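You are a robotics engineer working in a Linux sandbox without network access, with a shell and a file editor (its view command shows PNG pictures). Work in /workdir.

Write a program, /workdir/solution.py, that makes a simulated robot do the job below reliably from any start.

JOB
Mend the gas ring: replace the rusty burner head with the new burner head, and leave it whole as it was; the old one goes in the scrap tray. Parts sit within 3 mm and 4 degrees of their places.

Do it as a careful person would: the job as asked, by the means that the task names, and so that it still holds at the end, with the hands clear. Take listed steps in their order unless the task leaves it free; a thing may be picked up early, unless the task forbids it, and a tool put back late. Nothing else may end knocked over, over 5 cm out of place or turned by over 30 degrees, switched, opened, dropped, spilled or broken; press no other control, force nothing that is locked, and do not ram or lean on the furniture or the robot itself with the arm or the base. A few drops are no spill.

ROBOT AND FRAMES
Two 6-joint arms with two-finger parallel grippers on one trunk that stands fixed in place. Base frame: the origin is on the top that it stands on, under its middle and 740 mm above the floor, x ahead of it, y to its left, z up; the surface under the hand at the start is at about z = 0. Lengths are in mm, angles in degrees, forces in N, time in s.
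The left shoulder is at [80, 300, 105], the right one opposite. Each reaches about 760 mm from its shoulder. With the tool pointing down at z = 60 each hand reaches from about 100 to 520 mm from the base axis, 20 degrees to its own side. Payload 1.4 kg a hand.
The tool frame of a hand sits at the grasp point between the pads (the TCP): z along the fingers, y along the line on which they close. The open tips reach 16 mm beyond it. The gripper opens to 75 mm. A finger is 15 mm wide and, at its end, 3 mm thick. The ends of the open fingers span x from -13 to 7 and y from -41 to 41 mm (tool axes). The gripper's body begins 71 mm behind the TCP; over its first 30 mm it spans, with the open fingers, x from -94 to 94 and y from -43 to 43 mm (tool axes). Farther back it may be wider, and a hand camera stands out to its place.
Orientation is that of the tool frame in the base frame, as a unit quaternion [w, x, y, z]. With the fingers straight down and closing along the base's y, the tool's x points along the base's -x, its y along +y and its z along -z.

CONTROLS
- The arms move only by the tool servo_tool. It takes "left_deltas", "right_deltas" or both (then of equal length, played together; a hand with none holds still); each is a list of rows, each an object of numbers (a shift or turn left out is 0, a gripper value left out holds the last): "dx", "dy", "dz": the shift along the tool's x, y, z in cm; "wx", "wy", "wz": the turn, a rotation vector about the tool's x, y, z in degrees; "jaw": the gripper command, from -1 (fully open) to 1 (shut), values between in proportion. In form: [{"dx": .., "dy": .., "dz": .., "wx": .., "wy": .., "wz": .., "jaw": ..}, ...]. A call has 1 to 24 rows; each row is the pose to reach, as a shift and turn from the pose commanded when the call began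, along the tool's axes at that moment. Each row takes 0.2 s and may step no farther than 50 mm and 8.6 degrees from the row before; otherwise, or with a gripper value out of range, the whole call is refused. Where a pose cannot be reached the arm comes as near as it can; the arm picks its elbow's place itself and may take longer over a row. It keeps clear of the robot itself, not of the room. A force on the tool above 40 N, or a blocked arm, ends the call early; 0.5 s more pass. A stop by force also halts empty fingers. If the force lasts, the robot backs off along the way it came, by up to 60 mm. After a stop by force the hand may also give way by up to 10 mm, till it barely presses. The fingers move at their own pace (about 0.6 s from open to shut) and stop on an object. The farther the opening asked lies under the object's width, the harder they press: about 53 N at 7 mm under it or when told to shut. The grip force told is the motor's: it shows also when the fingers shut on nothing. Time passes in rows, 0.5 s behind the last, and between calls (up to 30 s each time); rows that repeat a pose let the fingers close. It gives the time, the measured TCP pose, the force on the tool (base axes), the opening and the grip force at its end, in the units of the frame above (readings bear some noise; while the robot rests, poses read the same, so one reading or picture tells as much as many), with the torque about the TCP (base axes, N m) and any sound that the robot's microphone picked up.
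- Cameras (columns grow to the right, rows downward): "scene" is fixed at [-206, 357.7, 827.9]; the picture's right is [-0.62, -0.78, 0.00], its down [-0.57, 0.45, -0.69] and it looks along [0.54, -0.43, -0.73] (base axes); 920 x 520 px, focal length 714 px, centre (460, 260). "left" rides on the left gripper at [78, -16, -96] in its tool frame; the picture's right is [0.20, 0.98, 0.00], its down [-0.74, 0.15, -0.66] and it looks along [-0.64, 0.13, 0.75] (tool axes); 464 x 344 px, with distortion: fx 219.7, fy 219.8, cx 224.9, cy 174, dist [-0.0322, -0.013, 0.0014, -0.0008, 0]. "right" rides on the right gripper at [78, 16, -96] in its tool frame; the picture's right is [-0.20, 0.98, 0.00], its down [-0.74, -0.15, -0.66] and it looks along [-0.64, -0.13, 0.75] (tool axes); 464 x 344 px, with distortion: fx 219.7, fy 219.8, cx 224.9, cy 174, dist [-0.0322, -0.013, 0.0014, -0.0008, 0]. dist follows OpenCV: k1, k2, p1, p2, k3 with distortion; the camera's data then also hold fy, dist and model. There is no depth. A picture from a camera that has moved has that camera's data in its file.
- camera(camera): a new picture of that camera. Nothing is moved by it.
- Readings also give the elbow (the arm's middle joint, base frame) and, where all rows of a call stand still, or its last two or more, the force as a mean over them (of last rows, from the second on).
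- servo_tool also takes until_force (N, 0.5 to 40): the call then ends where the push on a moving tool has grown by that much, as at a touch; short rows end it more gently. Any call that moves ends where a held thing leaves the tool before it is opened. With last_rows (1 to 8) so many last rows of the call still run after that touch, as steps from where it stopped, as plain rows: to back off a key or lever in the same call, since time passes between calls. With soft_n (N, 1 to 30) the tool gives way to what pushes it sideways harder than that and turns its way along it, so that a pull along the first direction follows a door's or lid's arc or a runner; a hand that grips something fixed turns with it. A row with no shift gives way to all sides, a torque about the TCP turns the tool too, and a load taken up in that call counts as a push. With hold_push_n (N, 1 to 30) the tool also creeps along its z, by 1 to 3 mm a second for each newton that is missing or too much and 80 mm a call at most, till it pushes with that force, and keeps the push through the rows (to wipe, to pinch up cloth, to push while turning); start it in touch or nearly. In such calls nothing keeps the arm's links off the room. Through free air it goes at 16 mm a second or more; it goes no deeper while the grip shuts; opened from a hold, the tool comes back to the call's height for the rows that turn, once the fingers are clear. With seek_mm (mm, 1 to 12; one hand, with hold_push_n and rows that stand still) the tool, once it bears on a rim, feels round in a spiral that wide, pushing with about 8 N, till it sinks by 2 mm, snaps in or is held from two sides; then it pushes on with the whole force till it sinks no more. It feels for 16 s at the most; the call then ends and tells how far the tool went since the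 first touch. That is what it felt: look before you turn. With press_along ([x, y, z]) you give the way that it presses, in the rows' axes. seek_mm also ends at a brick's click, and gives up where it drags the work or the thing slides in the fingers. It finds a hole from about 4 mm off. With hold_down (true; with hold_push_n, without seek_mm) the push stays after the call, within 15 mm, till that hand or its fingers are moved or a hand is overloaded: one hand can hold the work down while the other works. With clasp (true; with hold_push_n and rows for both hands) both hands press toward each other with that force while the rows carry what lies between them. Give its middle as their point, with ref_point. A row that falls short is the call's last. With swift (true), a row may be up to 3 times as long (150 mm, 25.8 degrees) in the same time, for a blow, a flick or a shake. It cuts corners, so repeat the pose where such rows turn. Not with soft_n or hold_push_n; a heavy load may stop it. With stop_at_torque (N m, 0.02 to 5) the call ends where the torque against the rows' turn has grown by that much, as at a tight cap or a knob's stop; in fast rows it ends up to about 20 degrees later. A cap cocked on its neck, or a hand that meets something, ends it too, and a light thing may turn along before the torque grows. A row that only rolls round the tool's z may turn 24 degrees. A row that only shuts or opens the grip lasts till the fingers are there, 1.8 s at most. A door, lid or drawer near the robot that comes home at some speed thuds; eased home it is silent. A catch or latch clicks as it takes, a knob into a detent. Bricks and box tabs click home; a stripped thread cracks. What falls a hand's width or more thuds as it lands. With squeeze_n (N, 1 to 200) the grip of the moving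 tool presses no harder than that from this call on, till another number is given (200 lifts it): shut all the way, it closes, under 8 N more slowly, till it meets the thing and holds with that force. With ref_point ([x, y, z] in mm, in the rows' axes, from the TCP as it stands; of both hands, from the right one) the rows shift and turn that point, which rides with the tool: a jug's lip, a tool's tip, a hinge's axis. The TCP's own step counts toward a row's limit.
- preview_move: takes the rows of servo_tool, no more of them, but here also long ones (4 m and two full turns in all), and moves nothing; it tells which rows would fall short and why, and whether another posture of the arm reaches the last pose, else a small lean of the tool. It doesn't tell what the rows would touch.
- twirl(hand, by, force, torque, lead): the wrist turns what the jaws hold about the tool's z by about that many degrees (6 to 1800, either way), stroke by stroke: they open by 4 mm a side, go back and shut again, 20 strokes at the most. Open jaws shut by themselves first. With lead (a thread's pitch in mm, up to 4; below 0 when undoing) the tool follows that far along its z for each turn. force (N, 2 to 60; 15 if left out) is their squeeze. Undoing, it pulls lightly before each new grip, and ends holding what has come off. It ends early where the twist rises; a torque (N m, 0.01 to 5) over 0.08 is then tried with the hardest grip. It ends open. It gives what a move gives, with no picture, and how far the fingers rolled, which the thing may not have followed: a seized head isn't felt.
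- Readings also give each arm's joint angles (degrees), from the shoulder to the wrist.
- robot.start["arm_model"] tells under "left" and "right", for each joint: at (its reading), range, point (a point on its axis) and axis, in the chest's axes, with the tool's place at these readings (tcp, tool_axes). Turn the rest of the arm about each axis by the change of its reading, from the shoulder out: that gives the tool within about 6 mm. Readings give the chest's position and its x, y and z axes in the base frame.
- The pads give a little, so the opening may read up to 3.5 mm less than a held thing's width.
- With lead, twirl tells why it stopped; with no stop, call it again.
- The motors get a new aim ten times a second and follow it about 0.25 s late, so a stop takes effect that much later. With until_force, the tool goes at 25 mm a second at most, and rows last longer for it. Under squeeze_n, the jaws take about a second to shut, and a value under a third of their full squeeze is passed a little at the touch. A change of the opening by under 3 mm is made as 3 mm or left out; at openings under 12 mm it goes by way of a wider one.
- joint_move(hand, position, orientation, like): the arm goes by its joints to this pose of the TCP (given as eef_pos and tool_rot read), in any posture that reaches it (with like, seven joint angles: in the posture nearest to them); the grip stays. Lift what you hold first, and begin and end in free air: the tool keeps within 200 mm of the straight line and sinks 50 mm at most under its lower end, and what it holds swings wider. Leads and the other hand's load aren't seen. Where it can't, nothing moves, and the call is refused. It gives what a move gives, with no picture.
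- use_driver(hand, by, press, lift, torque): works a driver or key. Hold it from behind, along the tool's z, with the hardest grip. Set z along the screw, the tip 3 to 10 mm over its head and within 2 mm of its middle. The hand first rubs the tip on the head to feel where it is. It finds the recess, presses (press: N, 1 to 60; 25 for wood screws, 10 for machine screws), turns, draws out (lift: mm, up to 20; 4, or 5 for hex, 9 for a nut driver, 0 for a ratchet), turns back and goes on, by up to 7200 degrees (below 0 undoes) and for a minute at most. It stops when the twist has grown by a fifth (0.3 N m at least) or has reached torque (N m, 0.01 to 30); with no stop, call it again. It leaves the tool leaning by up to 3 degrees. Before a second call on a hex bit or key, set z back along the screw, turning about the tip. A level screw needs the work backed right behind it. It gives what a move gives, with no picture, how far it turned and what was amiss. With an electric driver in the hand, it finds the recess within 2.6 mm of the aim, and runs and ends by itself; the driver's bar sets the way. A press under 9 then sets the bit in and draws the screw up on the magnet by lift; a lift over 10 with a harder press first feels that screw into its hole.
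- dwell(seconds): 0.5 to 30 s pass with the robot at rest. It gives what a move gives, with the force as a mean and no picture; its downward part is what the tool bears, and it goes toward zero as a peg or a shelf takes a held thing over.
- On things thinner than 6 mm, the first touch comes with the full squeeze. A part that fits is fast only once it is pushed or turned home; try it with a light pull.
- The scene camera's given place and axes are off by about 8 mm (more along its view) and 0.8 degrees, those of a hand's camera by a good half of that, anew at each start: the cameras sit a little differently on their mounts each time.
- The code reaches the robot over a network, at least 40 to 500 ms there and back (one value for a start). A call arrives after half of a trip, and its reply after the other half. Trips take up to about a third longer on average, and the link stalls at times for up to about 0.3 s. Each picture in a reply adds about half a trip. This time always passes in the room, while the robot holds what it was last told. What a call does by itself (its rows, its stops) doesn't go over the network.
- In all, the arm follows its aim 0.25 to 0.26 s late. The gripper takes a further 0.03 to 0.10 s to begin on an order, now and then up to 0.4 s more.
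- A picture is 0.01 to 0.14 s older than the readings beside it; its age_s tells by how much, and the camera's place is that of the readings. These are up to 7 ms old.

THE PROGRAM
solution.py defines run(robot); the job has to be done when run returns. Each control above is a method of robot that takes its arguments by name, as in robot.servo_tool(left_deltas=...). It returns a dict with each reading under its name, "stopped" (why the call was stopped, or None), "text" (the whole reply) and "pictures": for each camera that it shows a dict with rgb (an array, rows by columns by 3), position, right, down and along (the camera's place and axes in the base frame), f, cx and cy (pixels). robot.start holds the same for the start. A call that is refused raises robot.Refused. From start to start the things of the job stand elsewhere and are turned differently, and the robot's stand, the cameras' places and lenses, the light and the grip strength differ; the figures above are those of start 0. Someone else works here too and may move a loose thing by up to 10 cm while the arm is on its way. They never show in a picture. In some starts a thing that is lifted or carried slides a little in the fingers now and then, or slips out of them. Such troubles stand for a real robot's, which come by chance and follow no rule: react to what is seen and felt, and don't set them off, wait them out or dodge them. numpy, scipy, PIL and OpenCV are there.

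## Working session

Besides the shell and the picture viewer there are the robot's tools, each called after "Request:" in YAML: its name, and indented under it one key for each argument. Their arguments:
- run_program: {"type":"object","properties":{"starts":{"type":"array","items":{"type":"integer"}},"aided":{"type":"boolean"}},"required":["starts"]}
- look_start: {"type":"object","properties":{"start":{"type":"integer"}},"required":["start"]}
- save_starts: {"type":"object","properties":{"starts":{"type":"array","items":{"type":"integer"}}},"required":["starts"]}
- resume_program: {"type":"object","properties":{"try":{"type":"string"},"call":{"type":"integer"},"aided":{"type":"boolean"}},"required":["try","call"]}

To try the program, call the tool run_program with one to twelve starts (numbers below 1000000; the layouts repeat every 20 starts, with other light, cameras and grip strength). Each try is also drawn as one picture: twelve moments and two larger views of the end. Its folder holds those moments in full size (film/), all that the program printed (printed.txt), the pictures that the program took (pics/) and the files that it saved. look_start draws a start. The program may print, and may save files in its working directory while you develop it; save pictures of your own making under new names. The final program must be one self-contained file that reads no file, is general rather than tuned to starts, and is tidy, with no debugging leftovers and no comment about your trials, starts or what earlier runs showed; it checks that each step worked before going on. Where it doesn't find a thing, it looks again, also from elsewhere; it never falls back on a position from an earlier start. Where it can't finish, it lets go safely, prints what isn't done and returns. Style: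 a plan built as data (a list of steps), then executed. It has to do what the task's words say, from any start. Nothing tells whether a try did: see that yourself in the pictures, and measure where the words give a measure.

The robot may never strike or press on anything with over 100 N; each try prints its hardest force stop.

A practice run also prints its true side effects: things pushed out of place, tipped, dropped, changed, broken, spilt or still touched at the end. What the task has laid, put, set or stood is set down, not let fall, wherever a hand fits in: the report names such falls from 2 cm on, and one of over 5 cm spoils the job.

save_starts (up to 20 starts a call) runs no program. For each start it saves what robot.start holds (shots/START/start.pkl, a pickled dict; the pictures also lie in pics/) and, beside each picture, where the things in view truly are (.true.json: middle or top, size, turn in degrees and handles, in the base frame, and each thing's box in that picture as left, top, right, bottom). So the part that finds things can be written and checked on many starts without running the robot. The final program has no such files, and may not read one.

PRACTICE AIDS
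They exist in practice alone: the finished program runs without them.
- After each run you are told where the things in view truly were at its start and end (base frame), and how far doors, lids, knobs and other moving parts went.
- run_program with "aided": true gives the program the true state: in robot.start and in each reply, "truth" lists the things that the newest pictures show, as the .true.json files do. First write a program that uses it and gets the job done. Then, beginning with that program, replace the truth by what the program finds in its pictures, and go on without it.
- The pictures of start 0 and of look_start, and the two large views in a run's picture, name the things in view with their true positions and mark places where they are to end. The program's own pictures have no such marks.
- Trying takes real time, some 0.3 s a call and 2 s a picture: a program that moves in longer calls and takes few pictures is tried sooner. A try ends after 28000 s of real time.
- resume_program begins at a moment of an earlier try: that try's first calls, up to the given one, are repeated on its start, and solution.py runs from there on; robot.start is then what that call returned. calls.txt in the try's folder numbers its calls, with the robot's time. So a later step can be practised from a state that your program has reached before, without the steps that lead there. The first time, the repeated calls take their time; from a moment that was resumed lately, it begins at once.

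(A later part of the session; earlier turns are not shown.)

View /tmp/a.png

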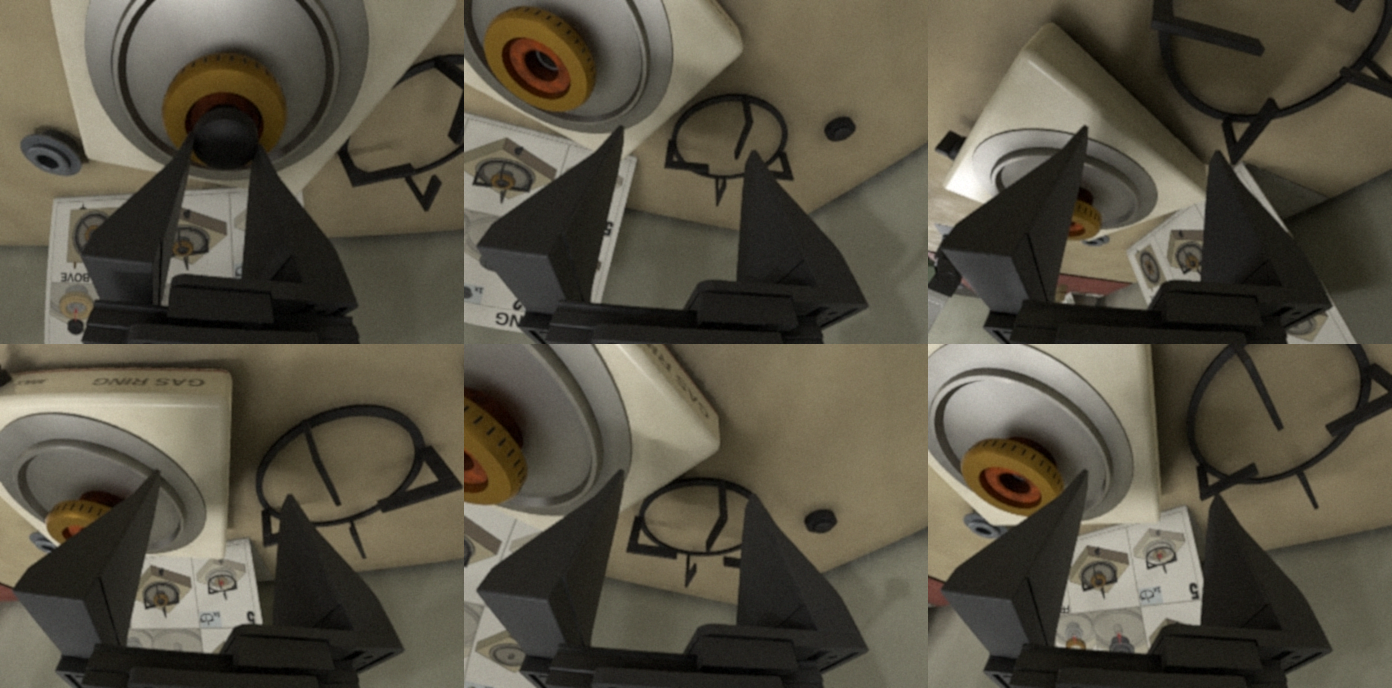

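```bash
cd /workdir; wc -l src/*.py; cat src/f_bench.py src/g_plan.py
```

```text
  110 src/a_geometry.py
  117 src/b_shapes.py
   96 src/c_parts.py
  254 src/d_fit.py
  215 src/e_arm.py
  241 src/f_bench.py
  180 src/g_plan.py
  303 src/h_sight.py
  272 src/i_job.py
 1788 total


# ---------------------------------------------------------------- what stands where

PAD = np.array([1.0, 0.0, 12.0])    # where the fingertips bear, in the tool's frame
TRAY_FLOOR = 4.0
FOOT = 80.0                         # hands and parts stay this far from the axis of an arm's foot
SIDE = 565.0                        # and this near to the robot's middle plane

# Colours as ranges of relative brightness, red over green and blue over green.
BLACK = (0, 0.52), (0.9, 1.27), (0.66, 1.15)
STEEL = (0.2, 1.02), (0.88, 1.13), (0.82, 1.18)
GOLDEN = (0.14, 1.7), (1.15, 1.6), (0.1, 0.58)
RUSTY = (0.11, 1.2), (1.55, 3), (0.25, 0.75)

# A rounded box on its thing's floor, or only a wall of that shape.
Box = namedtuple("Box", "half_x half_y rounding top x y wall yaw", defaults=(0, 0, np.inf, 0))
# The height on a part down to which the fingertips go, by how it is found.
Tips = namedtuple("Tips", "seated standing fallen upside_down")


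def disc(radius, top, wall=np.inf):
    return Box(radius, radius, radius, top, wall=wall)


@dataclass(eq=False)
class Thing:
    name: str
    shape: Shape
    boxes: list                # its bulk
    period: float = 0.0        # the turn after which it looks the same; 0 if it is round
    pose: np.ndarray = None
    doubt: float = 0.0         # how far off that pose may be
    fallen: bool = False       # neither on its seat nor upright on the table
    lost: bool = False         # somewhere round that pose, if anywhere

    def spread(self, aside, up, tilt, yaw):
        """How far a fit may shift and turn it, axis by axis."""
        return [aside, aside, up, tilt, tilt, yaw if self.period else 0.01]


class Part(Thing):
    """A part of the burner, and how it is held."""

    def __init__(self, name, shape, colour, seat, entry, tips, width, opening,
                 sites=((0, 0, 0),), leeway=11, period=0, boxes=None):
        self.hull = shape.corners
        self.radius, self.height = np.linalg.norm(self.hull[:, :2], axis=1).max(), self.hull[:, 2].max()
        super().__init__(name, shape, boxes or [disc(self.radius, self.height)], period)
        self.colour, self.tips = colour, tips
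        self.seat = frame(UP * seat)                # its pose on the gas ring
        self.entry = entry                          # how far it sinks over what locates it there
        self.width, self.opening = width, opening   # of the fingers, shut on it and clear of it
        self.sites = sites                          # where the fingers take it: (x, y, the way they face)
        self.leeway = leeway                        # how far the hand may well lean on it
        self.turns = list(range(0, 360, period)) if period else None
        self.taken = None                           # the grip with which it was last taken

    def grip(self, site, lean, tips):
        """The tool's pose in the part's frame; a lean round 180 takes it from its underside."""
        cos, sin = toward(lean)[:2]
        height = tips + 4 * cos + 5 * np.copysign(sin, cos)
        return frame([*site[:2], height], hand_down(site[2], lean)) @ frame(-PAD)

    def lying(self, rotation):
        """Its pose when it lies so on a floor, with its middle over the origin."""
        return frame([*(-rotation[:2, 2] * self.height / 2), -(self.hull @ rotation[2]).min()], rotation)

    def attitudes(self):
        """The rotations near which it may have come to lie."""
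        tilts = (0, 12, 24) if self.period else (0, 20, 42, 65, 90, 115, 138, 160, 180)
        for tilt in tilts:
            for azimuth in np.linspace(0, 360, max(1, round(12 * toward(tilt)[1] ** 0.5)), endpoint=False):
                for spin in np.arange(0, self.period or 1, 15):
                    yield turn(toward(azimuth) * tilt) @ turn(UP * spin)

    def middle(self, pose):
        return apply(pose, UP * self.height / 2)


def make_parts():
    """The new burner head, then the parts that are on the gas ring, from below."""
    head = dict(seat=62, entry=16, tips=Tips(24.8, 24.8, 24.8, 16), width=48, opening=62)
    return [
        Part("new burner head", make_head(GREY), STEEL, **head),
        Part("rusty burner head", make_head(RUST), RUSTY, **head),
        Part("flame ring", make_ring(), GOLDEN, seat=86, entry=9, tips=Tips(8.5, 6, 4, 11),
             width=15, opening=28, sites=((0, 32.4, 0), (0, -32.4, 0)), leeway=7),
        Part("burner cap", make_cap(), BLACK, seat=88, entry=7, tips=Tips(13.5, 13.5, 9, 16),
             width=36.5, opening=50),
        Part("pan support", make_support(), BLACK, seat=62, entry=8, tips=Tips(44, 44, 44, 66),
             width=4.6, opening=26, sites=((-29, -29, 45),), period=90,
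             boxes=[disc(91, 7, wall=12), Box(96, 4, 0, 62, yaw=45), Box(96, 4, 0, 62, yaw=-45)]),
    ]


class Bench:
    """The things of the job, as far as they have been seen."""

    def __init__(self, bases):
        burner = [Box(122, 112, 6, 58), disc(100, 62), disc(80, 70, 8), disc(12, 78)]
        knobs = [Box(26, 138, 0, 50, x) for x in (-68, 68)]
        board = [Box(212, 97 - 10 * i, 0, min(36 * (i + 1), 265), y=97 + 10 * i) for i in range(8)]
        sides = [Box(1e3, 100, 0, 1e3, y=side * (SIDE + 100)) for side in (-1, 1)]
        self.stove = Thing("gas ring", make_stove(), burner + knobs, 180)
        self.tray = Thing("scrap tray", make_tray(), [Box(66, 66, 10, 32, wall=8), Box(66, 66, 10, TRAY_FLOOR)], 90)
        self.leaflet = Thing("leaflet", make_leaflet(), board, 360)
        self.parts = make_parts()
        self.stack = self.parts[1:]    # the parts that sit on the gas ring, from below
        self.things = {thing.name: thing for thing in (self.leaflet, self.stove, self.tray, *self.parts)}
        self.mast = Thing("mast", None, [disc(50, 50), disc(42, 78), disc(30, 130)], pose=frame())
        feet = [Thing("arm's foot", None, [disc(FOOT, 300)], pose=frame(base)) for base in bases]
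        self.fixtures = [self.mast, *feet, Thing("sides", None, sides, pose=frame())]
        self.barred = []               # places on the table that turned out not to be bare

    # -- keeping track

    def shape_of(self, thing):
        if thing is not self.stove:
            return thing.shape
        return joined([(thing.shape, 0)] + [(part.shape, part.seat[2, 3]) for part in self.stack])

    def members(self, thing):
        return [thing, *self.stack] if thing is self.stove else [thing]

    def standing(self, skip=()):
        return [thing for thing in self.things.values() if thing.pose is not None and thing not in skip]

    def note(self, thing, pose, doubt=0.0):
        """Note a thing's pose; of the turns in which it looks the same, the one nearest to its last."""
        if thing.pose is not None:
            change = yaw_of(pose) - yaw_of(thing.pose)
            pose = pose @ upright(0, (wrap(change, thing.period) if thing.period else 0) - change)
        for member in self.members(thing):
            member.pose, member.doubt = pose if member is thing else pose @ member.seat, doubt

    def shift_doubtful(self, shift):
        """Take the offset of the scene camera out of what only that camera has seen."""
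        for thing in self.standing():
            if thing.doubt:
                self.note(thing, shifted(thing.pose, shift), 20)

    def unseat(self, part):
        self.stack = [other for other in self.stack if other is not part]

    def lose(self, part, pose):
        """Note that a part lies somewhere round where it had this pose."""
        self.unseat(part)
        part.pose = stood(pose, self.floor(pose[None, :3, 3], 0, [part])[0])
        part.doubt, part.lost = 40, True

    def judge(self, part, camera, seen):
        """Note a part as a camera has seen it: on its seat, standing on the table, or fallen."""
        self.unseat(part)
        pose = camera @ seen
        miss = inverse(self.target(part, self.stove)) @ pose
        askew = wrap(yaw_of(miss), part.period) if part.period else 0
        slant = 160 / part.radius    # the tilt at which its rim is about 3 mm off level
        seated = np.abs([np.hypot(*miss[:2, 3]) / 3, miss[2, 3] / 4.5, tilt_of(miss) / slant, askew / 3]).max() < 1
        on_table = abs(pose[2, 3]) < 12 and self.room(pose[None, :3, 3], [part])[0] > 0
        standing = on_table and tilt_of(pose) < max(6, slant + 1.5)
        part.fallen, part.lost = not (seated or standing), False
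        if seated:
            self.stack = sorted([*self.stack, part], key=lambda member: member.seat[2, 3] + member.height)
            self.note(self.stove, self.stove.pose)
        else:
            self.note(part, stood(pose) if standing else self.footing(part, camera, seen)[0])

    def is_at(self, part, place):
        """Whether a part is on the gas ring, in the tray or (None) standing on the table."""
        if place is self.tray:
            middle = apply(inverse(place.pose), part.middle(part.pose))
            return np.abs(middle[:2]).max() < 50 and middle[2] < 42
        return part in self.stack if place else not (part in self.stack or part.fallen)

    def bar(self, point, radius):
        self.barred.append(Thing("unknown", None, [disc(radius, 0)], pose=frame(point)))

    def target(self, part, place):
        """The pose that a part is to have on the gas ring or in the tray."""
        return place.pose @ (part.seat if place is self.stove else frame(UP * TRAY_FLOOR))

    # -- room

    @staticmethod
    def distances(things, points, hollow=False):
        """For the table, then each box of these things: the horizontal distance of the points from it, and its top."""
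        flat = points[..., 0] + 1j * points[..., 1]
        spans, tops = [np.full(flat.shape, 1e3)], [0.0]
        for thing in things:
            for box in thing.boxes:
                local = (flat - complex(*thing.pose[:2, 3])) * complex(*toward(-yaw_of(thing.pose) - box.yaw)[:2])
                x = abs(local.real - box.x) - box.half_x + box.rounding
                y = abs(local.imag - box.y) - box.half_y + box.rounding
                span = np.hypot(x.clip(0), y.clip(0)) + np.maximum(x, y).clip(None, 0) - box.rounding
                spans.append((np.maximum(span, -span - box.wall) if hollow else span) - thing.doubt)
                tops.append(apply(thing.pose, thing.hull)[:, 2].max() if thing.fallen else thing.pose[2, 3] + box.top)
        return np.array(spans), np.reshape(tops, (-1, *[1] * flat.ndim))

    def clearance(self, points, skip):
        """How far a set of points, or each of several, is from the nearest thing."""
        spans, tops = self.distances(self.standing(skip) + self.fixtures, points, hollow=True)
        return np.maximum(spans, points[..., 2] - tops).min((0, -1))

    def lift(self, points, skip, margin=15.0):
        """How far points have to rise to pass over everything."""
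        spans, tops = self.distances([*self.standing(skip), self.mast], points)
        spans[0] = 0
        return float(np.where(spans < margin + 5, tops + margin - points[:, 2], 0).max().clip(0))

    def room(self, points, skip):
        """How far points on the table are from the nearest thing."""
        return self.distances(self.standing(skip) + self.fixtures + self.barred, points)[0].min(0)

    def floor(self, points, within, skip):
        """The height of the highest thing that is within a horizontal distance of the points."""
        spans, tops = self.distances(self.standing(skip), points, hollow=True)
        return np.where(spans < within, tops, 0).max(0)

    def may_rest(self, part, middles, bottoms):
        """Whether a part with its middle and its lowest point there would lie on something, and not inside it."""
        borne = (bottoms < self.floor(middles, part.radius, [part]) + 13) & (bottoms > -13)
        outside = middles[:, 2] > self.floor(middles, -8, [part]) - 20
        return borne & outside & (self.distances(self.fixtures, middles)[0].min(0) > 0)

    def footing(self, thing, camera, seen):
        """The pose of a thing that a camera has seen, set on what bears it, and how far (base axes) that may be off."""
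        pose = camera @ seen
        if not thing.fallen:
            return stood(pose, thing.pose[2, 3]), [100, 100, 1e-3, 1e-3, 1e-3, 100]
        points, sight = apply(pose, thing.hull), unit(thing.middle(pose) - camera[:3, 3])
        gap = (points[:, 2] - self.floor(points, -3, [thing])).min()
        if abs(gap) > 9 or sight[2] > -0.5:
            return pose, [100] * 6
        return shifted(pose, sight * gap / -sight[2]), [100, 100, 2, 100, 100, 100]

    def resting_places(self, part):
        """Where the middle of a fallen part may be."""
        points = np.vstack([grid(np.arange(-40, 700, 10), np.arange(-600, 601, 10), floor + part.height / 2)
                            for floor in (0, 60, 90)])
        return points[self.may_rest(part, points, points[:, 2] - part.height / 2)]


# ---------------------------------------------------------------- choosing arms, grips and places

LEANS = (0, 8, 16, 24)
YAWS = np.arange(-80, 81, 20)
SPINS = list(range(0, 360, 10))
# How a fallen part may be laid: its tilt as it is let go and as it comes to rest, and the cost of what is left to do.
SETTINGS = ((0, 0, 0), (15, 0, 3), (90, 90, 16), (100, 90, 19), (180, 180, 50))


@dataclass
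class Leg:
    """One carry by one arm."""
    cost: float
    arm: Arm = None
    grip: np.ndarray = None      # the tool's pose in the part's frame
    place: Thing = None          # where the part goes; None for the table
    target: np.ndarray = None    # the part's pose there


def cheapest(legs):
    return min(legs, key=lambda leg: leg.cost, default=Leg(np.inf))


class Planner:
    """Chooses the arm, the grip and the place for each carry."""

    def __init__(self, bench, arms):
        self.bench, self.arms = bench, arms

    def turn_for(self, arm, part, grip, pose, place, turns=None, reluctance=0):
        """Turn a grip about the axis of a pose so that the hand has room and reach; returns (cost, turn).

        It is turned by one of these turns, else freely; reluctance is the cost of turning it at all.
        """
        hand = hand_points(part.opening)
        angles = np.array(turns or [*(YAWS - arm.askew(pose @ grip)), *[0] * bool(reluctance)])
        spins = turn(np.outer(angles, UP)).transpose(0, 2, 1)
        points, leans = apply(pose, apply(grip, hand) @ spins), grip[:3, 2] @ spins @ pose[2, :3]
        over_table = np.all(points[..., 2] > 0.13 * (17 - hand[:, 2]).clip(0, 100), 1) & (leans < -toward(61)[0])
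        if not over_table.any():
            return np.inf, frame()
        clearance = self.bench.clearance(points[over_table], [part, *self.bench.members(place)])
        angles, clearance = angles[over_table][clearance > 1], clearance[clearance > 1]
        askew = np.abs([arm.askew(pose @ upright(0, angle) @ grip) for angle in angles])
        costs = (25 - clearance).clip(0) / 6 + (6 - clearance).clip(0) + askew / 60 + reluctance * (angles != 0)
        best = np.inf, 0
        for cost, angle in sorted(zip(costs[askew < 120], angles[askew < 120]))[:5]:
            turned = pose @ upright(0, angle)
            if cost < best[0] and (strain := arm.strain(turned @ grip)) < np.inf:
                points = np.vstack([apply(turned @ grip, hand), apply(turned, part.hull)])
                raised = shifted(turned @ grip, UP * max(35, self.bench.lift(points, [part])))
                strain = max(strain, arm.strain(arm.within_reach(raised) if part.fallen else raised))
                best = min(best, (cost + strain, angle))
        return best[0], upright(0, best[1])

    @staticmethod
    def grips(part):
        """The grips for a part as it is, each as (cost, grip, turns that it may be given)."""
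        if part.fallen:
            depths = ((0, part.tips.fallen, 0), (0, part.tips.seated + 3, 3),
                      (180, part.tips.upside_down, 0), (180, part.tips.upside_down - 4, 3))
            return [(cost + (lean / 40) ** 2, part.grip(site, side + lean, tips), part.turns or SPINS)
                    for site in part.sites for side, tips, cost in depths for lean in range(-50, 61, 10)]
        grips = [(part.grip(site, lean, part.tips.seated), part.turns) for site in part.sites for lean in LEANS]
        if part.taken is not None:
            grips.append((part.taken, [0]))
        return [(((173 - tilt_of(grip)) / part.leeway) ** 2, grip, turns) for grip, turns in grips]

    def takes(self, arm, part, pose, place):
        """The ways in which an arm can take a part from a pose, as legs that lead nowhere yet."""
        legs = []
        for strain, grip, turns in self.grips(part):
            cost, turned = self.turn_for(arm, part, grip, pose, place, turns)
            legs.append(Leg(cost + strain, arm, turned @ grip))
        return sorted((leg for leg in legs if leg.cost < np.inf), key=lambda leg: leg.cost)

    def lead(self, takes, part, place, pose):
        """The best of these takes for setting the part down at a pose; on the gas ring, rather turned as it was."""
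        turns, reluctance = SPINS if part.fallen else None, 0
        if place is self.bench.stove:
            turns, reluctance = part.turns, 6 if part.period else 2 * (part.taken is not None)
        best = Leg(np.inf)
        for take in takes:
            if take.cost < best.cost:
                cost, turned = self.turn_for(take.arm, part, take.grip, pose, place, turns, reluctance)
                best = cheapest([best, Leg(take.cost + cost, take.arm, take.grip, place, pose @ turned)])
        return best

    def lay(self, takes, part, spot):
        """The best leg that leaves a fallen part at a spot: upright, or so that the next leg can turn it further."""
        best, bearing = Leg(np.inf), takes[0].arm.bearing(spot[:3, 3])
        for tilt, resting, rest in SETTINGS:
            for side in (90, -90) if tilt % 180 else (0,):    # across the arm's way, the hand can lean either way
                if takes[0].cost + rest < best.cost:
                    let_go, at_rest = (spot @ upright(0, bearing + side) @ part.lying(turn([0, angle, 0]))
                                       for angle in (tilt, resting))
                    leg = self.lead(takes, part, None, let_go)
                    leg.cost += rest + (self.sequel(part, at_rest) if resting and leg.cost + rest < best.cost else 0)
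                    best = cheapest([best, leg])
        return best

    def sequel(self, part, pose):
        """The cost of taking a part from a pose with a hand that leans far enough to turn it by a quarter."""
        leans, tips = ((140, 220), part.tips.upside_down) if tilt_of(pose) > 135 else ((-50, 50), part.tips.fallen)
        return min(16, *(self.turn_for(arm, part, part.grip(site, lean, tips), pose, None, part.turns or SPINS)[0]
                         for arm in self.arms for site in part.sites for lean in leans))

    def spots(self, part, users):
        """Free places on the table for these arms, the best first, each with its cost."""
        points = grid(np.arange(100, 560, 12), np.arange(-SIDE, SIDE, 12))
        room = self.bench.room(points, [part]) - part.radius
        cost = np.where(room > 18, (50 + 60 * part.fallen - room).clip(0) / 16, np.inf)
        cost += np.linalg.norm(points - part.pose[:3, 3], axis=1) / 250
        cost += (np.abs(points[:, 1]) + 110 - SIDE).clip(0) / 30
        if part.fallen:    # a hand that leans far needs room from the camera's mast
            cost += (230 - np.linalg.norm(points, axis=1)).clip(0) / 10
        for arm in self.arms:
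            reach = np.linalg.norm(points - arm.base, axis=1)
            if arm in users:
                cost += np.where((reach > 215) & (reach < 530), ((reach - 320) / 130) ** 2, np.inf)
            else:
                cost += (600 - reach).clip(0) / (280 if part.fallen else 70)
        while cost.min() < np.inf:
            best = cost.argmin()
            yield cost[best], frame(points[best])
            cost[np.linalg.norm(points - points[best], axis=1) < 30 + 15 * part.fallen] = np.inf

    def to_table(self, takes, part, place=None):
        """A leg to a free place; with a place to go on to, one where the other arm can take over."""
        best = Leg(np.inf)
        if not takes:
            return best
        users = [arm for arm in self.arms if place or arm is takes[0].arm]
        for cost, spot in islice(self.spots(part, users), 30):
            if cost + takes[0].cost + 1 > best.cost:
                break
            leg = self.lay(takes, part, spot) if part.fallen else self.lead(takes, part, None, spot)
            for arm in users:
                if arm is not takes[0].arm and leg.cost + cost < best.cost:
                    onward = self.takes(arm, part, spot, None)
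                    cost += self.lead(onward, part, place, self.bench.target(part, place)).cost
            leg.cost += cost
            best = cheapest([best, leg])
        return best

    def best_leg(self, part, place, takes):
        """The carry that starts a part on its way to a place (None: the table), given each arm's takes."""
        leg, place = Leg(np.inf), None if part.fallen else place
        if place:
            leg = cheapest(self.lead(ways, part, place, self.bench.target(part, place)) for ways in takes)
        if leg.cost > 5:
            leg = cheapest([leg] + [self.to_table(ways, part, place) for ways in takes])
        if leg.cost == np.inf and place:
            leg = cheapest(self.to_table(ways, part) for ways in takes)
        if leg.cost == np.inf:
            raise Failure(f"no hand has the room and reach to move the {part.name}")
        return leg

    def all_takes(self, part, arms):
        place = self.bench.stove if part in self.bench.stack else None
        return [self.takes(arm, part, part.pose, place) for arm in arms]

    def next_leg(self, part, place, arms):
        """The carry by one of these arms for a part that is still to be picked up."""
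        return self.best_leg(part, place, self.all_takes(part, arms))

    def onward(self, arm, place):
        """The carry for what an arm holds, as it holds it."""
        return self.best_leg(arm.load, place, [[Leg(0.0, arm, inverse(arm.held))]])

    def blocker(self, part):
        """The neighbour that has to make room first, if no hand can get at a part."""
        bench = self.bench
        if part in bench.stack or any(self.all_takes(part, self.arms)):
            return None
        gaps = {other: bench.distances([other], apply(part.pose, part.hull))[0].min() for other in bench.parts
                if other is not part and other not in bench.stack[:-1] and not bench.is_at(other, bench.tray)}
        return min((other for other in gaps if gaps[other] < 45), key=gaps.get, default=None)
```

```bash
cd /workdir; cat src/h_sight.py
```

```text
# ---------------------------------------------------------------- getting about and seeing

# Resting postures of an arm as (bearing, reach); each hides other places from the cameras.
POSTURES = ((20, 250), (-25, 260), (-50, 230), (0, 330))
# Ways to hold a camera over a point: the hand's lean, how far beyond the point it stands, and the cost.
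STANCES = ((12, -25, 0), (0, 10, 0.6), (0, 45, 1.2))


class Lookout:
    """The robot as it moves over the bench and looks at what is there."""

    def __init__(self, robot):
        self.robot, self.readings = robot, dict(robot.start)
        self.arms = [Arm(robot, side, self.readings) for side in ("left", "right")]
        self.bench = Bench([arm.base for arm in self.arms])

    # -- getting about

    def passable(self, arm, pose):
        """A pose, moved off the arm's own foot and raised till the hand is over everything."""
        bulk = arm.bulk()
        nearest = np.linalg.norm((apply(pose, bulk) - arm.base)[:, :2], axis=1).min()
        pose = shifted(pose, toward(arm.bearing(pose[:3, 3])) * max(0, FOOT + 12 - nearest))
        return shifted(pose, UP * self.bench.lift(apply(pose, bulk), [arm.load]))

    def route(self, arm, start, goal):
        """Poses that lead round the arm's foot from over one pose to over another, each as low as is safe."""
        first, last = (wrap(hand_angles(pose) - [arm.bearing(pose[:3, 3]), 0, 0]) for pose in (start, goal))
        start, goal = start[:3, 3], goal[:3, 3]
        inner = min(240, apart(start, arm.base), apart(goal, arm.base))
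        for share in np.linspace(0, 1, int(max(apart(start, goal) / 18, np.linalg.norm(last - first) / 5)) + 2):
            point = start + share * (goal - start)
            bearing = arm.bearing(point)
            point += toward(bearing) * max(0, inner - apart(point, arm.base))
            angles = first + share * (last - first) + [bearing, 0, 0]
            yield self.passable(arm, frame([*point[:2], 0], hand_down(*angles)))

    def go(self, arm, goal):
        """Take the hand over everything to a pose, or to as near above it as is safe."""
        start = arm.pose()
        path = list(self.route(arm, start, goal))
        # One arch over all that is in the way, with no dips and no steep flanks.
        heights, steps = np.array([pose[2, 3] for pose in path]), np.arange(len(path))
        heights = np.maximum(heights, np.maximum(np.r_[heights[1:], 0], np.r_[0, heights[:-1]]))
        heights[-1] = max(heights[-1], goal[2, 3])
        heights[0] = max(heights[0], min(start[2, 3], heights.max()))
        heights = np.minimum(np.maximum.accumulate(heights), np.maximum.accumulate(heights[::-1])[::-1])
        heights = (heights - 14 * np.abs(steps[:, None] - steps)).max(1)
        path = [arm.within_reach(frame([*pose[:2, 3], height], pose[:3, :3])) for pose, height in zip(path, heights)]
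        for _ in range(3):
            if arm.pose()[2, 3] < path[0][2, 3] - 5:
                arm.move(path[0], pace=12)
        arm.move(*path[1:])
        if np.abs(nudge_of(inverse(arm.pose()) @ path[-1]) / [30, 30, 30, 12, 12, 12]).max() > 1:
            raise Failure(f"the {arm.side} hand did not get where it was to go")

    def rest(self, arm, posture=POSTURES[0]):
        """Take a hand up and out of the way."""
        bearing, reach = posture[0] * np.sign(arm.base[1]), posture[1]
        goal = frame(arm.base + reach * toward(bearing) + 185 * UP, hand_down(bearing, 16))
        if apart(arm.pose()[:3, 3], goal[:3, 3]) > 30:
            self.go(arm, goal)

    def make_way(self, arm):
        for other in self.arms:
            if other is not arm:
                self.rest(other)

    def view(self, thing, points, height, arm=None, unlike=None):
        """Bring an open hand to where its camera has a free view of points on a thing; returns that arm.

        unlike: the place of a camera whose view of them it is to differ from.
        """
        centre, options = points.mean(0), []
        arm = arm or min(self.arms, key=lambda arm: apart(arm.base, centre))
        self.make_way(arm)
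        if arm.read("finger_gap") < 65:
            arm.jaws(75)
        for askew, (lean, beyond, cost) in product((0, 45, -45, 85, -85), STANCES):
            yaw = arm.bearing(centre) + askew
            point = centre + beyond * toward(yaw) + height * UP
            point -= toward(arm.bearing(point)) * max(0, apart(point, arm.base) - 480)
            goal = arm.within_reach(self.passable(arm, frame(point, hand_down(yaw, lean))))
            cost += abs(askew) / 70 + np.linalg.norm(goal[:3, 3] - point) / 50 + max(0, 150 - apart(point, (0, 0))) / 10
            cost += 20 * (arm.strain(goal) == np.inf) + 20 * (self.bench.clearance(apply(goal, arm.bulk()), []) < -2)
            if unlike is not None:
                sight = unit((goal @ arm.mount)[:3, 3] - centre)
                cost += max(0, 5 - 8 * np.linalg.norm(unit(unlike - centre) - sight))
            options.append((cost - 8 * self.in_sight(arm, goal, thing, points).mean(), goal))
        for _, goal in sorted(options, key=lambda option: option[0])[:4]:
            with suppress(Failure):
                self.go(arm, goal)
                return arm
        raise Failure(f"the {arm.side} hand got to no view of the {thing.name}")

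    # -- seeing

    def in_the_way(self, arm, thing=None, pose=None):
        """What may hide a thing from a hand's camera, as (shape, pose) in its frame; pose is the hand's."""
        pose = arm.pose() if pose is None else pose
        eye, skip = inverse(pose @ arm.mount), self.bench.members(thing)
        others = [(other.shape, eye @ other.pose) for other in self.bench.standing([arm.load, *skip])
                  if self.bench.distances([other], pose[None, :3, 3])[0].min() < 200 and not other.lost]
        if arm.load and arm.load not in skip:
            others.append((arm.load.shape, inverse(arm.mount) @ arm.held))
        return others + [arm.hand_in_view()]

    def in_sight(self, arm, pose, thing, points):
        """Which points on a thing a hand's camera would see well with the hand at this pose."""
        points = apply(inverse(pose @ arm.mount), points)
        seen = (points[:, 2] > 20) & (np.linalg.norm(points, axis=1) < 380)
        seen &= arm.lens.contains(arm.lens.project(points), 8)
        seen[seen] = ~hidden_by(self.in_the_way(arm, thing, pose), points[seen])
        return seen

    def get_bearings(self):
        """Find how the cameras sit on the hands, and where the things stand."""
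        for arm in self.arms:
            picture, postures = arm.lens, list(POSTURES)
            while not arm.calibrate(picture):
                if not postures:
                    raise Failure(f"the {arm.side} camera does not show the fingers")
                self.rest(arm, postures.pop(0))
                picture = arm.snap()
        self.survey([thing for thing in self.bench.things.values() if thing not in self.bench.stack])
        stove = self.bench.stove
        self.look_at(self.view(stove, stove.pose[:3, 3] + circle(40, 12, 100), 65), stove)

    def overviews(self):
        """Pictures of the table, each with the arm that took it, if any; between them the arms change posture."""
        for posture in (None, *POSTURES):
            arms = self.arms if posture else []
            for arm in arms:
                self.rest(arm, posture)
            yield Picture(self.robot.camera(camera="scene")["pictures"]["scene"]), None
            for arm in arms:
                yield arm.snap(), arm

    def survey(self, things):
        """Find standing things anywhere on the table."""
        scores = dict.fromkeys(things, CHANCE)
        for picture, arm in self.overviews():
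            for thing in things:
                if scores[thing] < SURE:
                    scores[thing] = self.find_anywhere(thing, picture, arm, scores[thing])
            if min(scores.values()) >= SURE:
                return
        for thing in things:
            if scores[thing] <= CHANCE:
                raise Failure(f"the {thing.name} was not found")

    def find_anywhere(self, thing, picture, arm, to_beat):
        """Look for a standing thing all over the table; returns the best score that it has had."""
        bench, camera = self.bench, arm.camera() if arm else picture.told
        others = [(other.shape, inverse(camera) @ other.pose) for other in bench.standing(bench.members(thing))]
        if arm:
            others.append(arm.hand_in_view())
        # The leaflet stands at the back and faces the robot.
        nearest, yaws = (400, np.arange(-114, -65, 6)) if thing is bench.leaflet else (110, None)
        places, shape = grid(np.arange(nearest, 701, 120), np.arange(-480, 481, 120)), bench.shape_of(thing)
        fit = seek(picture, camera, shape, thing.period, places, 60, thing.spread(10, 4, 1.5, 6), others, yaws)
        if fit.score <= to_beat or fit.count < max(45, len(shape.edges) / 16):
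            return to_beat
        bench.note(thing, stood(camera @ fit.pose), 45)
        return fit.score

    def fit_near(self, arm, picture, thing, pose, reach, spread):
        """The fit of a thing that should have about this pose; spread is (aside, up, tilt)."""
        return hunt(picture, self.bench.shape_of(thing), [inverse(arm.camera()) @ pose], reach,
                    thing.spread(*spread, 4), self.in_the_way(arm, thing))

    def recognise(self, arm, picture, thing):
        """Look for a thing round its last place, and correct the arm by it; returns whether it is there."""
        camera, spread = arm.camera(), (8, 8, 6) if thing.fallen else (10, 6, 2.5)
        fits = [self.fit_near(arm, picture, thing, thing.pose, 16, spread)]
        if not fits[0].holds(camera, CLEAR):
            steps = np.diag([0, 0, 8, 4, 4, 0])[2:5]
            poses = [thing.pose @ nudge(step) for step in (*steps, *-steps)]
            fits += [self.fit_near(arm, picture, thing, pose, 26, spread) for pose in poses]
        if not thing.fallen and (thing.doubt or not any(fit.holds(camera, CLEAR) for fit in fits)):
            span = np.arange(-100, 101, 50)
            places, shape = thing.pose[:3, 3] + grid(span, span), self.bench.shape_of(thing)
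            fits.append(seek(picture, camera, shape, thing.period, places, 26,
                             thing.spread(*spread, 5), self.in_the_way(arm, thing)))
        fit = max(fits, key=lambda fit: fit.merit(FOUND))
        if fit.holds(camera):
            self.bench.note(thing, arm.learn(fit, *self.bench.footing(thing, camera, fit.pose)))
        return fit.holds(camera)

    def measure_load(self, arm, picture):
        """See how the part sits in the fingers now."""
        part = arm.load
        if not arm.has_load():
            raise Failure(f"the {part.name} has left the fingers")
        before = inverse(arm.mount) @ arm.held
        unmoved = refine(picture, part.shape, before, [0.01] * 6, self.in_the_way(arm, part), windows=(1.5,))
        fit = self.fit_near(arm, picture, part, arm.pose() @ arm.held, 9, (3, 2, min(part.radius / 12, 4)))
        if fit.score > max(FOUND, unmoved.score + 0.1):
            arm.held = arm.mount @ fit.pose

    def look_at(self, arm, thing):
        """Find a thing from where the hand is, else from farther off; returns how far it was off."""
        before, doubt, start = thing.pose, thing.doubt, arm.pose()
        axes = turn(UP * arm.bearing(start[:3, 3]))
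        steps_back = () if thing in self.bench.parts else ((-30, 0, 50), (-90, 60, 70), (-90, -60, 70))
        for step in (None, *steps_back):
            if step:
                self.go(arm, shifted(start, axes @ step))
            picture = arm.snap()
            if arm.load:
                self.measure_load(arm, picture)
            if self.recognise(arm, picture, thing):
                shift = thing.pose[:3, 3] - before[:3, 3]
                if doubt > 30 and thing is self.bench.stove:
                    self.bench.shift_doubtful(shift)
                return float(np.linalg.norm(shift))
        if thing in self.bench.parts:
            self.bench.lose(thing, thing.pose)
        else:
            self.survey([thing])
        raise Failure(f"the {thing.name} was not where it had been")

    def is_bare(self, arm, picture, point, radius):
        """Whether the table shows no edges round a point."""
        span = np.arange(-radius, radius + 1, 2.0)
        points = grid(span, span)
        points = apply(inverse(arm.camera()), points[np.linalg.norm(points, axis=1) < radius] + [*point[:2], 0])
        pixels = np.round(picture.project(points)).astype(int)
        covered = picture.cover(self.in_the_way(arm)).min(0) < 400
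        covered = cv2.dilate(covered.astype(np.uint8), np.ones((17, 17), np.uint8))
        column, row = pixels[picture.contains(pixels)].T
        slopes = np.linalg.norm(picture.slopes(2)[row, column], axis=2)[covered[row, column] == 0]
        return np.sum((slopes > [0.17, 0.16, 0.06, 0.06, 0.06]).any(1)) < 12

    # -- finding what has fallen

    def either_way_up(self, arm, picture, part, fit):
        """A part's fit, or that of the part turned over if that is the better one."""
        flipped = arm.camera() @ fit.pose @ frame(UP * (part.height + 2), turn([180, 0, 0]))
        return max(fit, self.fit_near(arm, picture, part, flipped, 6, (8, 8, 12)), key=lambda fit: fit.merit(FOUND))

    def spot(self, arm, picture, part, places, fits=()):
        """The fit of a part that lies anyhow with its middle near one of these places, or as in these fits; or None."""
        camera, others, coloured = arm.camera(), self.in_the_way(arm, part), picture.coloured(part.colour)
        light, dark = picture.cover(others)
        weights = coloured * np.select([dark < light, light < np.inf], [0.3, 0.6], 1)    # known things count less
        lying, fits = [part.lying(rotation) for rotation in part.attitudes()], list(fits)
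        reach, spread = 8 + part.radius / 3, part.spread(8, 8, 12, 6)
        nearest = np.linalg.norm(places - part.middle(part.pose), axis=1).argsort()[:1]
        for place in places[[*nearest, *patches(picture, weights, apply(inverse(camera), places), part.radius, 7)]]:
            sight, floor = place - camera[:3, 3], place[2] - part.height / 2
            middles = [place + sight * (floor + part.middle(pose)[2] - place[2]) / min(sight[2], -20) for pose in lying]
            poses = [inverse(camera) @ shifted(pose, [*middle[:2], floor]) for pose, middle in zip(lying, middles)]
            fit = hunt(picture, part.shape, poses, reach, spread, others, keep=12)
            fits.append(self.either_way_up(arm, picture, part, fit))
        for rank, fit in enumerate(sorted(fits, key=Fit.merit, reverse=True)):
            if rank < 2:
                fit = self.either_way_up(arm, picture, part, polish(picture, part.shape, fit, spread, others))
            pose = camera @ fit.pose
            if (fit.score > FOUND and fit.count >= ENOUGH
                    and fit.score + fill(picture, part.shape, fit.pose, others, coloured) > 1.3
                    and self.bench.may_rest(part, part.middle(pose)[None], apply(pose, part.hull)[:, 2].min())[0]):
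                return fit
        return None

    def search(self, part):
        """Look for a lost part, first where it is likeliest; what seems to be it is looked at again from close by."""
        places = self.bench.resting_places(part)
        chance = (np.linalg.norm((places - part.pose[:3, 3])[:, :2], axis=1) + 60) ** -3
        chance[np.min([np.linalg.norm(places - arm.base, axis=1) for arm in self.arms], 0) > 620] = 0
        for height in (110, 110, 70, 140) * 6:
            likeliest = places[chance.argmax()]
            arm = self.view(part, likeliest + circle(part.radius, 12), height)
            seen = self.in_sight(arm, arm.pose(), part, places)
            fit = self.spot(arm, arm.snap(), part, places[seen])
            if fit and self.confirm(part, arm.camera(), fit, places):
                return
            chance[seen | (np.linalg.norm(places - likeliest, axis=1) < 40)] *= 0.02
        raise Failure(f"the {part.name} was not found")

    def confirm(self, part, camera, fit, places):
        """Whether a part is where a camera seemed to see it; it is noted once two views agree on how it lies."""
        for _ in range(4):
            pose, stove = camera @ fit.pose, self.bench.stove
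            middle = part.middle(pose)
            arm = self.view(part, apply(pose, part.hull), 25 + part.radius, unlike=camera[:3, 3])
            picture = arm.snap()
            if apart(middle, stove.pose[:3, 3]) < 170:
                self.recognise(arm, picture, stove)
            camera, same = arm.camera(), self.fit_near(arm, picture, part, pose, 16, (10, 10, 3))
            fit = self.spot(arm, picture, part, places[np.linalg.norm((places - middle)[:, :2], axis=1) < 45], [same])
            guesses = [same] if fit else []
            if apart(middle, stove.pose[:3, 3]) < 25:
                guesses.insert(0, self.fit_near(arm, picture, part, self.bench.target(part, stove), 8, (4, 2, 2)))
            for guess in guesses:
                if guess.holds(camera) and not (fit and 0.88 * fit.merit() > guess.merit()):
                    self.bench.judge(part, camera, guess.pose)
                    return True
            if not fit:
                break
        return False
```

```bash
cd /workdir; cat src/i_job.py
```

```text
# ---------------------------------------------------------------- handling the parts

class Job(Lookout):
    """The robot as it picks the parts up and sets them down."""

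    def __init__(self, robot):
        super().__init__(robot)
        self.planner = Planner(self.bench, self.arms)

    @staticmethod
    def backed_off(part, tool, beyond):
        """A gripping pose, drawn back till the fingertips are that far clear of the part."""
        if part.fallen:
            return tool @ frame(-UP * (20 + beyond))
        return shifted(tool, UP * (part.height - part.tips.seated + beyond))

    def line_up(self, part, place):
        """Bring open fingers just over a part; returns the arm and the grip."""
        leg = self.planner.next_leg(part, place, self.arms)
        arm, seen_as = leg.arm, self.bench.stove if part in self.bench.stack else part

        def shows(pose):
            return seen_as is not part or self.in_sight(arm, pose, part, apply(part.pose, part.hull)).mean() > 0.55

        self.make_way(arm)
        arm.jaws(max(part.opening, 50))
        above = self.passable(arm, self.backed_off(part, part.pose @ leg.grip, 30))
        if shows(above):
            self.go(arm, above)
        else:
            self.view(part, apply(part.pose, part.hull), 25 + part.radius, arm)
        self.look_at(arm, seen_as)
        grip = self.planner.next_leg(part, place, [arm]).grip
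        arm.jaws(part.opening)
        for _ in range(4):
            hover = self.backed_off(part, part.pose @ grip, 8)
            miss = nudge_of(inverse(arm.pose()) @ hover)
            if apart(hover[:3, 3], arm.pose()[:3, 3]) > 12 or np.linalg.norm(miss[3:]) > 15:
                self.go(arm, hover)
            arm.settle(hover, 1.5)
            if (not shows(hover) or self.look_at(arm, seen_as) < 4) and apart(hover[:3, 3], arm.pose()[:3, 3]) < 6:
                return arm, grip
        raise Failure(f"the fingers could not be lined up with the {part.name}")

    def pick(self, part, place):
        """Take a part on its way to a place; returns the arm that has it."""
        arm, grip = self.line_up(part, place)
        part.taken = None if part.fallen else grip
        if self.bench.is_at(part, None):
            grip = shifted(grip, UP * (part.tips.standing - part.tips.seated))
        goal = part.pose @ grip
        self.bench.unseat(part)
        arm.load, arm.held = part, inverse(grip)
        arm.move(goal, pace=4)
        if arm.settle(goal, 1.6, 3) > 4.5 or abs(arm.jaws(0) - part.width) > 4:
            self.let_go(arm, lost=True)
            raise Failure(f"the fingers did not shut on the {part.name}")
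        if part.fallen:
            arm.move(shifted(arm.pose(), self.way_out(part)), pace=4)
        arm.move(shifted(arm.pose(), UP * (part.entry + 10)), pace=6)
        self.measure_load(arm, arm.snap())
        return arm

    def way_out(self, part):
        """The shift that takes a fallen part from under the parts on the gas ring."""
        outward = (part.middle(part.pose) - self.bench.stove.pose[:3, 3]) * [1, 1, 0]
        points = apply(inverse(self.bench.stove.pose), apply(part.pose, part.hull))
        under = points[points[:, 2] < 85] if self.bench.stack and np.linalg.norm(outward) > 35 else points[:0]
        return unit(outward) * (42 - np.linalg.norm(under[:, :2], axis=1)).max(initial=0) + UP

    @staticmethod
    def holding(arm, pose, height):
        """The hand's pose that has its load that high above a pose."""
        return shifted(pose @ inverse(arm.held), UP * height)

    def target_on(self, arm, place):
        """The pose for a hand's load on a thing that was found moved."""
        leg = self.planner.onward(arm, place)
        if leg.place is not place:
            raise Failure(f"the {arm.side} hand does not reach the {place.name} where it is now")
        return leg.target

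    def aim_at_table(self, arm, target):
        """Bring the load just above its place, if that is bare; returns the pose at which it will stand there."""
        part, middle = arm.load, arm.load.middle(target)
        self.go(arm, self.holding(arm, target, 35))
        picture = arm.snap()
        self.measure_load(arm, picture)
        if not self.is_bare(arm, picture, middle, part.radius + 10):
            self.bench.bar(middle, part.radius)
            raise Failure(f"the place for the {part.name} is not bare")
        arm.settle(self.holding(arm, target, 14), 2)
        return target

    def aim_at_tray(self, arm, target):
        """The same for the tray, which is first seen from where the load hides least of it."""
        tray = self.bench.tray

        def showing(pose):
            seen = inverse(pose @ arm.mount) @ tray.pose
            edges = visible_edges(arm.lens, tray.shape, seen, self.in_the_way(arm, tray, pose))
            return len(edges) - 3 * arm.strain(pose)

        poses = [self.holding(arm, target, height) @ frame([back, aside, 0])
                 for height, back, aside in product((50, 90), (0, 35, 70), (0, -50, 50))]
        self.go(arm, max((arm.within_reach(self.passable(arm, pose)) for pose in poses), key=showing))
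        self.look_at(arm, tray)
        target = self.target_on(arm, tray)
        self.go(arm, self.holding(arm, target, 35))
        arm.settle(self.holding(arm, target, 14), 2)
        return target

    def aim_at_stove(self, arm, target):
        """The same for the gas ring, over which the load is steered by sight."""
        part, stove, rise = arm.load, self.bench.stove, arm.load.entry + 8
        self.go(arm, self.holding(arm, target, 35))
        for play in 1.2 + 0.3 * np.arange(6):
            on_stove = inverse(stove.pose) @ target
            target = self.target_on(arm, stove) if self.look_at(arm, stove) > 25 else stove.pose @ on_stove
            miss = nudge_of(inverse(shifted(target, UP * rise)) @ arm.pose() @ arm.held)
            if np.abs(miss / [play, play, 4, 2.5, 2.5, 1.5 if part.period else 10]).max() < 1:
                return target
            if np.hypot(*miss[:2]) > 12 or abs(miss[5]) > 15:
                self.go(arm, self.holding(arm, target, rise))
            arm.settle(self.holding(arm, target, rise))
        raise Failure(f"the {part.name} could not be lined up with the {stove.name}")

    def lower(self, arm, target):
        """Ease the part down till it stands, and take the push off; returns how far above its target it is."""
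        start = arm.pose()
        goal = self.holding(arm, target, -1)
        arm.move(goal, pace=4)
        asked = start[2, 3] - goal[2, 3]
        for _ in range(4):
            before, asked = arm.pose(), asked + 2
            arm.move(shifted(before, -2 * UP), pace=4)
            if before[2, 3] - arm.pose()[2, 3] < 0.7:
                break
        above = (arm.pose() @ arm.held)[2, 3] - target[2, 3]
        arm.move(shifted(arm.pose(), UP * (asked - start[2, 3] + arm.pose()[2, 3] - 1)), pace=4)
        return above

    def let_go(self, arm, lost=False):
        """Open the fingers, only a little at first so that they catch on nothing, and draw back."""
        part, arm.load = arm.load, None
        if lost:
            self.bench.lose(part, arm.pose() @ arm.held)
        else:
            arm.jaws(arm.read("finger_gap") + 6)
            arm.settle(arm.pose() @ frame(-8 * UP), 3)
        arm.jaws(part.opening)
        arm.move(self.backed_off(part, arm.pose(), 15), pace=8)

    def put(self, leg):
        """Set a held part down where a leg ends, and see that it is there."""
        arm, part = leg.arm, leg.arm.load
        aims = {None: self.aim_at_table, self.bench.tray: self.aim_at_tray, self.bench.stove: self.aim_at_stove}
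        target = aims[leg.place](arm, leg.target)
        above = self.lower(arm, target)
        if above > (min(part.entry - 2, 8) if leg.place is self.bench.stove else 10):
            arm.move(shifted(arm.pose(), UP * (part.entry + 8)), pace=6)
            if leg.place is None:
                self.bench.bar(part.middle(target), part.radius)
            raise Failure(f"the {part.name} did not go down to its place")
        if not arm.has_load():
            raise Failure(f"the {part.name} has left the fingers")
        part.pose = shifted(target, UP * above)
        self.let_go(arm)
        self.check(arm, part, leg.place)

    def check(self, arm, part, place):
        """See that a part is as it was put, and on the gas ring that the others still are."""
        arm.jaws(70)
        bench, picture, expected = self.bench, arm.snap(), {part: part.pose}
        if place is bench.stove:
            self.recognise(arm, picture, place)
            expected = {other: bench.target(other, place) for other in [*bench.stack, part]}
            bench.note(part, expected[part])
        for other, pose in expected.items():
            fit = self.fit_near(arm, picture, other, pose, 8, (4, 2, 6 if other.fallen and tilt_of(pose) > 45 else 2.5))
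            if other is part and fit.score > FOUND and (place or self.either_way_up(arm, picture, part, fit) is fit):
                bench.judge(part, arm.camera(), fit.pose)
            elif other is part or fit.count > 60 and fit.score < 0.3:
                bench.lose(other, pose)
        if place is bench.tray:
            self.look_at(arm, place)

    def carry(self, part, place):
        """Move a part one leg of its way to a thing or (None) to a free place on the table."""
        self.put(self.planner.onward(self.pick(part, place), place))

    def recover(self):
        """Set down what is still held, and find what is lost."""
        for arm in self.arms:
            if arm.has_load():
                self.put(self.planner.onward(arm, None))
            elif arm.load:
                self.let_go(arm, lost=True)
        for part in self.bench.parts:
            if part.lost:
                self.search(part)

    def withdraw(self, arm):
        """Take a hand away; what it still holds is set down right where it is."""
        if arm.has_load():
            pose = arm.pose() @ arm.held
            points = apply(pose, arm.load.hull)
            self.lower(arm, shifted(pose, UP * (self.bench.floor(points, 3, [arm.load]) - points[:, 2]).max()))
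        if arm.load:
            self.let_go(arm, lost=True)
        self.rest(arm)


# ---------------------------------------------------------------- the plan

WHOLE = ("new burner head", "flame ring", "burner cap", "pan support")    # the mended gas ring, from below
SCRAP = "rusty burner head"
PATIENCE = 10                                                             # tries for one and the same step or trouble

Step = namedtuple("Step", "part place")    # a place of None is a free one on the table


def make_plan(job):
    """The steps that are left, as the parts now stand."""
    bench = job.bench
    whole, scrap = [bench.things[name] for name in WHOLE], bench.things[SCRAP]
    good = max(count for count in range(len(whole) + 1) if bench.stack[:count] == whole[:count])
    to_scrap = [] if bench.is_at(scrap, bench.tray) else [scrap]
    to_stand = sorted((part for part in whole + to_scrap if part.fallen), key=lambda part: -part.middle(part.pose)[2])
    to_take_off = [part for part in reversed(bench.stack[good:]) if part is not scrap]
    steps = [
        *(Step(part, None) for part in to_stand + to_take_off),
        *(Step(part, bench.tray) for part in to_scrap),
        *(Step(part, bench.stove) for part in whole[good:]),
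    ]
    blocker = steps and job.planner.blocker(steps[0].part)
    return [Step(blocker, None), *steps] if blocker else steps


def execute(job):
    """Work off the plan, which is brought up to date after each carry; returns the steps that are left."""
    plan, tries = None, Counter()
    while max(tries.values(), default=0) < PATIENCE:
        try:
            if plan is None:
                job.get_bearings()
            job.recover()
            plan = make_plan(job)
            if not plan:
                break
            tries[plan[0]] += 1
            job.carry(*plan[0])
        except Failure as trouble:
            print(f"Trouble: {trouble}.")
            tries[str(trouble)] += 2
    return plan


def run(robot):
    job = Job(robot)
    left = execute(job)
    for arm in job.arms:
        try:
            job.withdraw(arm)
        except Failure as trouble:
            print(f"Not done: the {arm.side} hand may not be clear, as {trouble}.")
    if left is None:
        print("Not done: the whole job, as its things were not found.")
    for part, place in left or ():
        print(f"Not done: the {part.name} is still to go to the {place.name if place else 'table'}.")
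```

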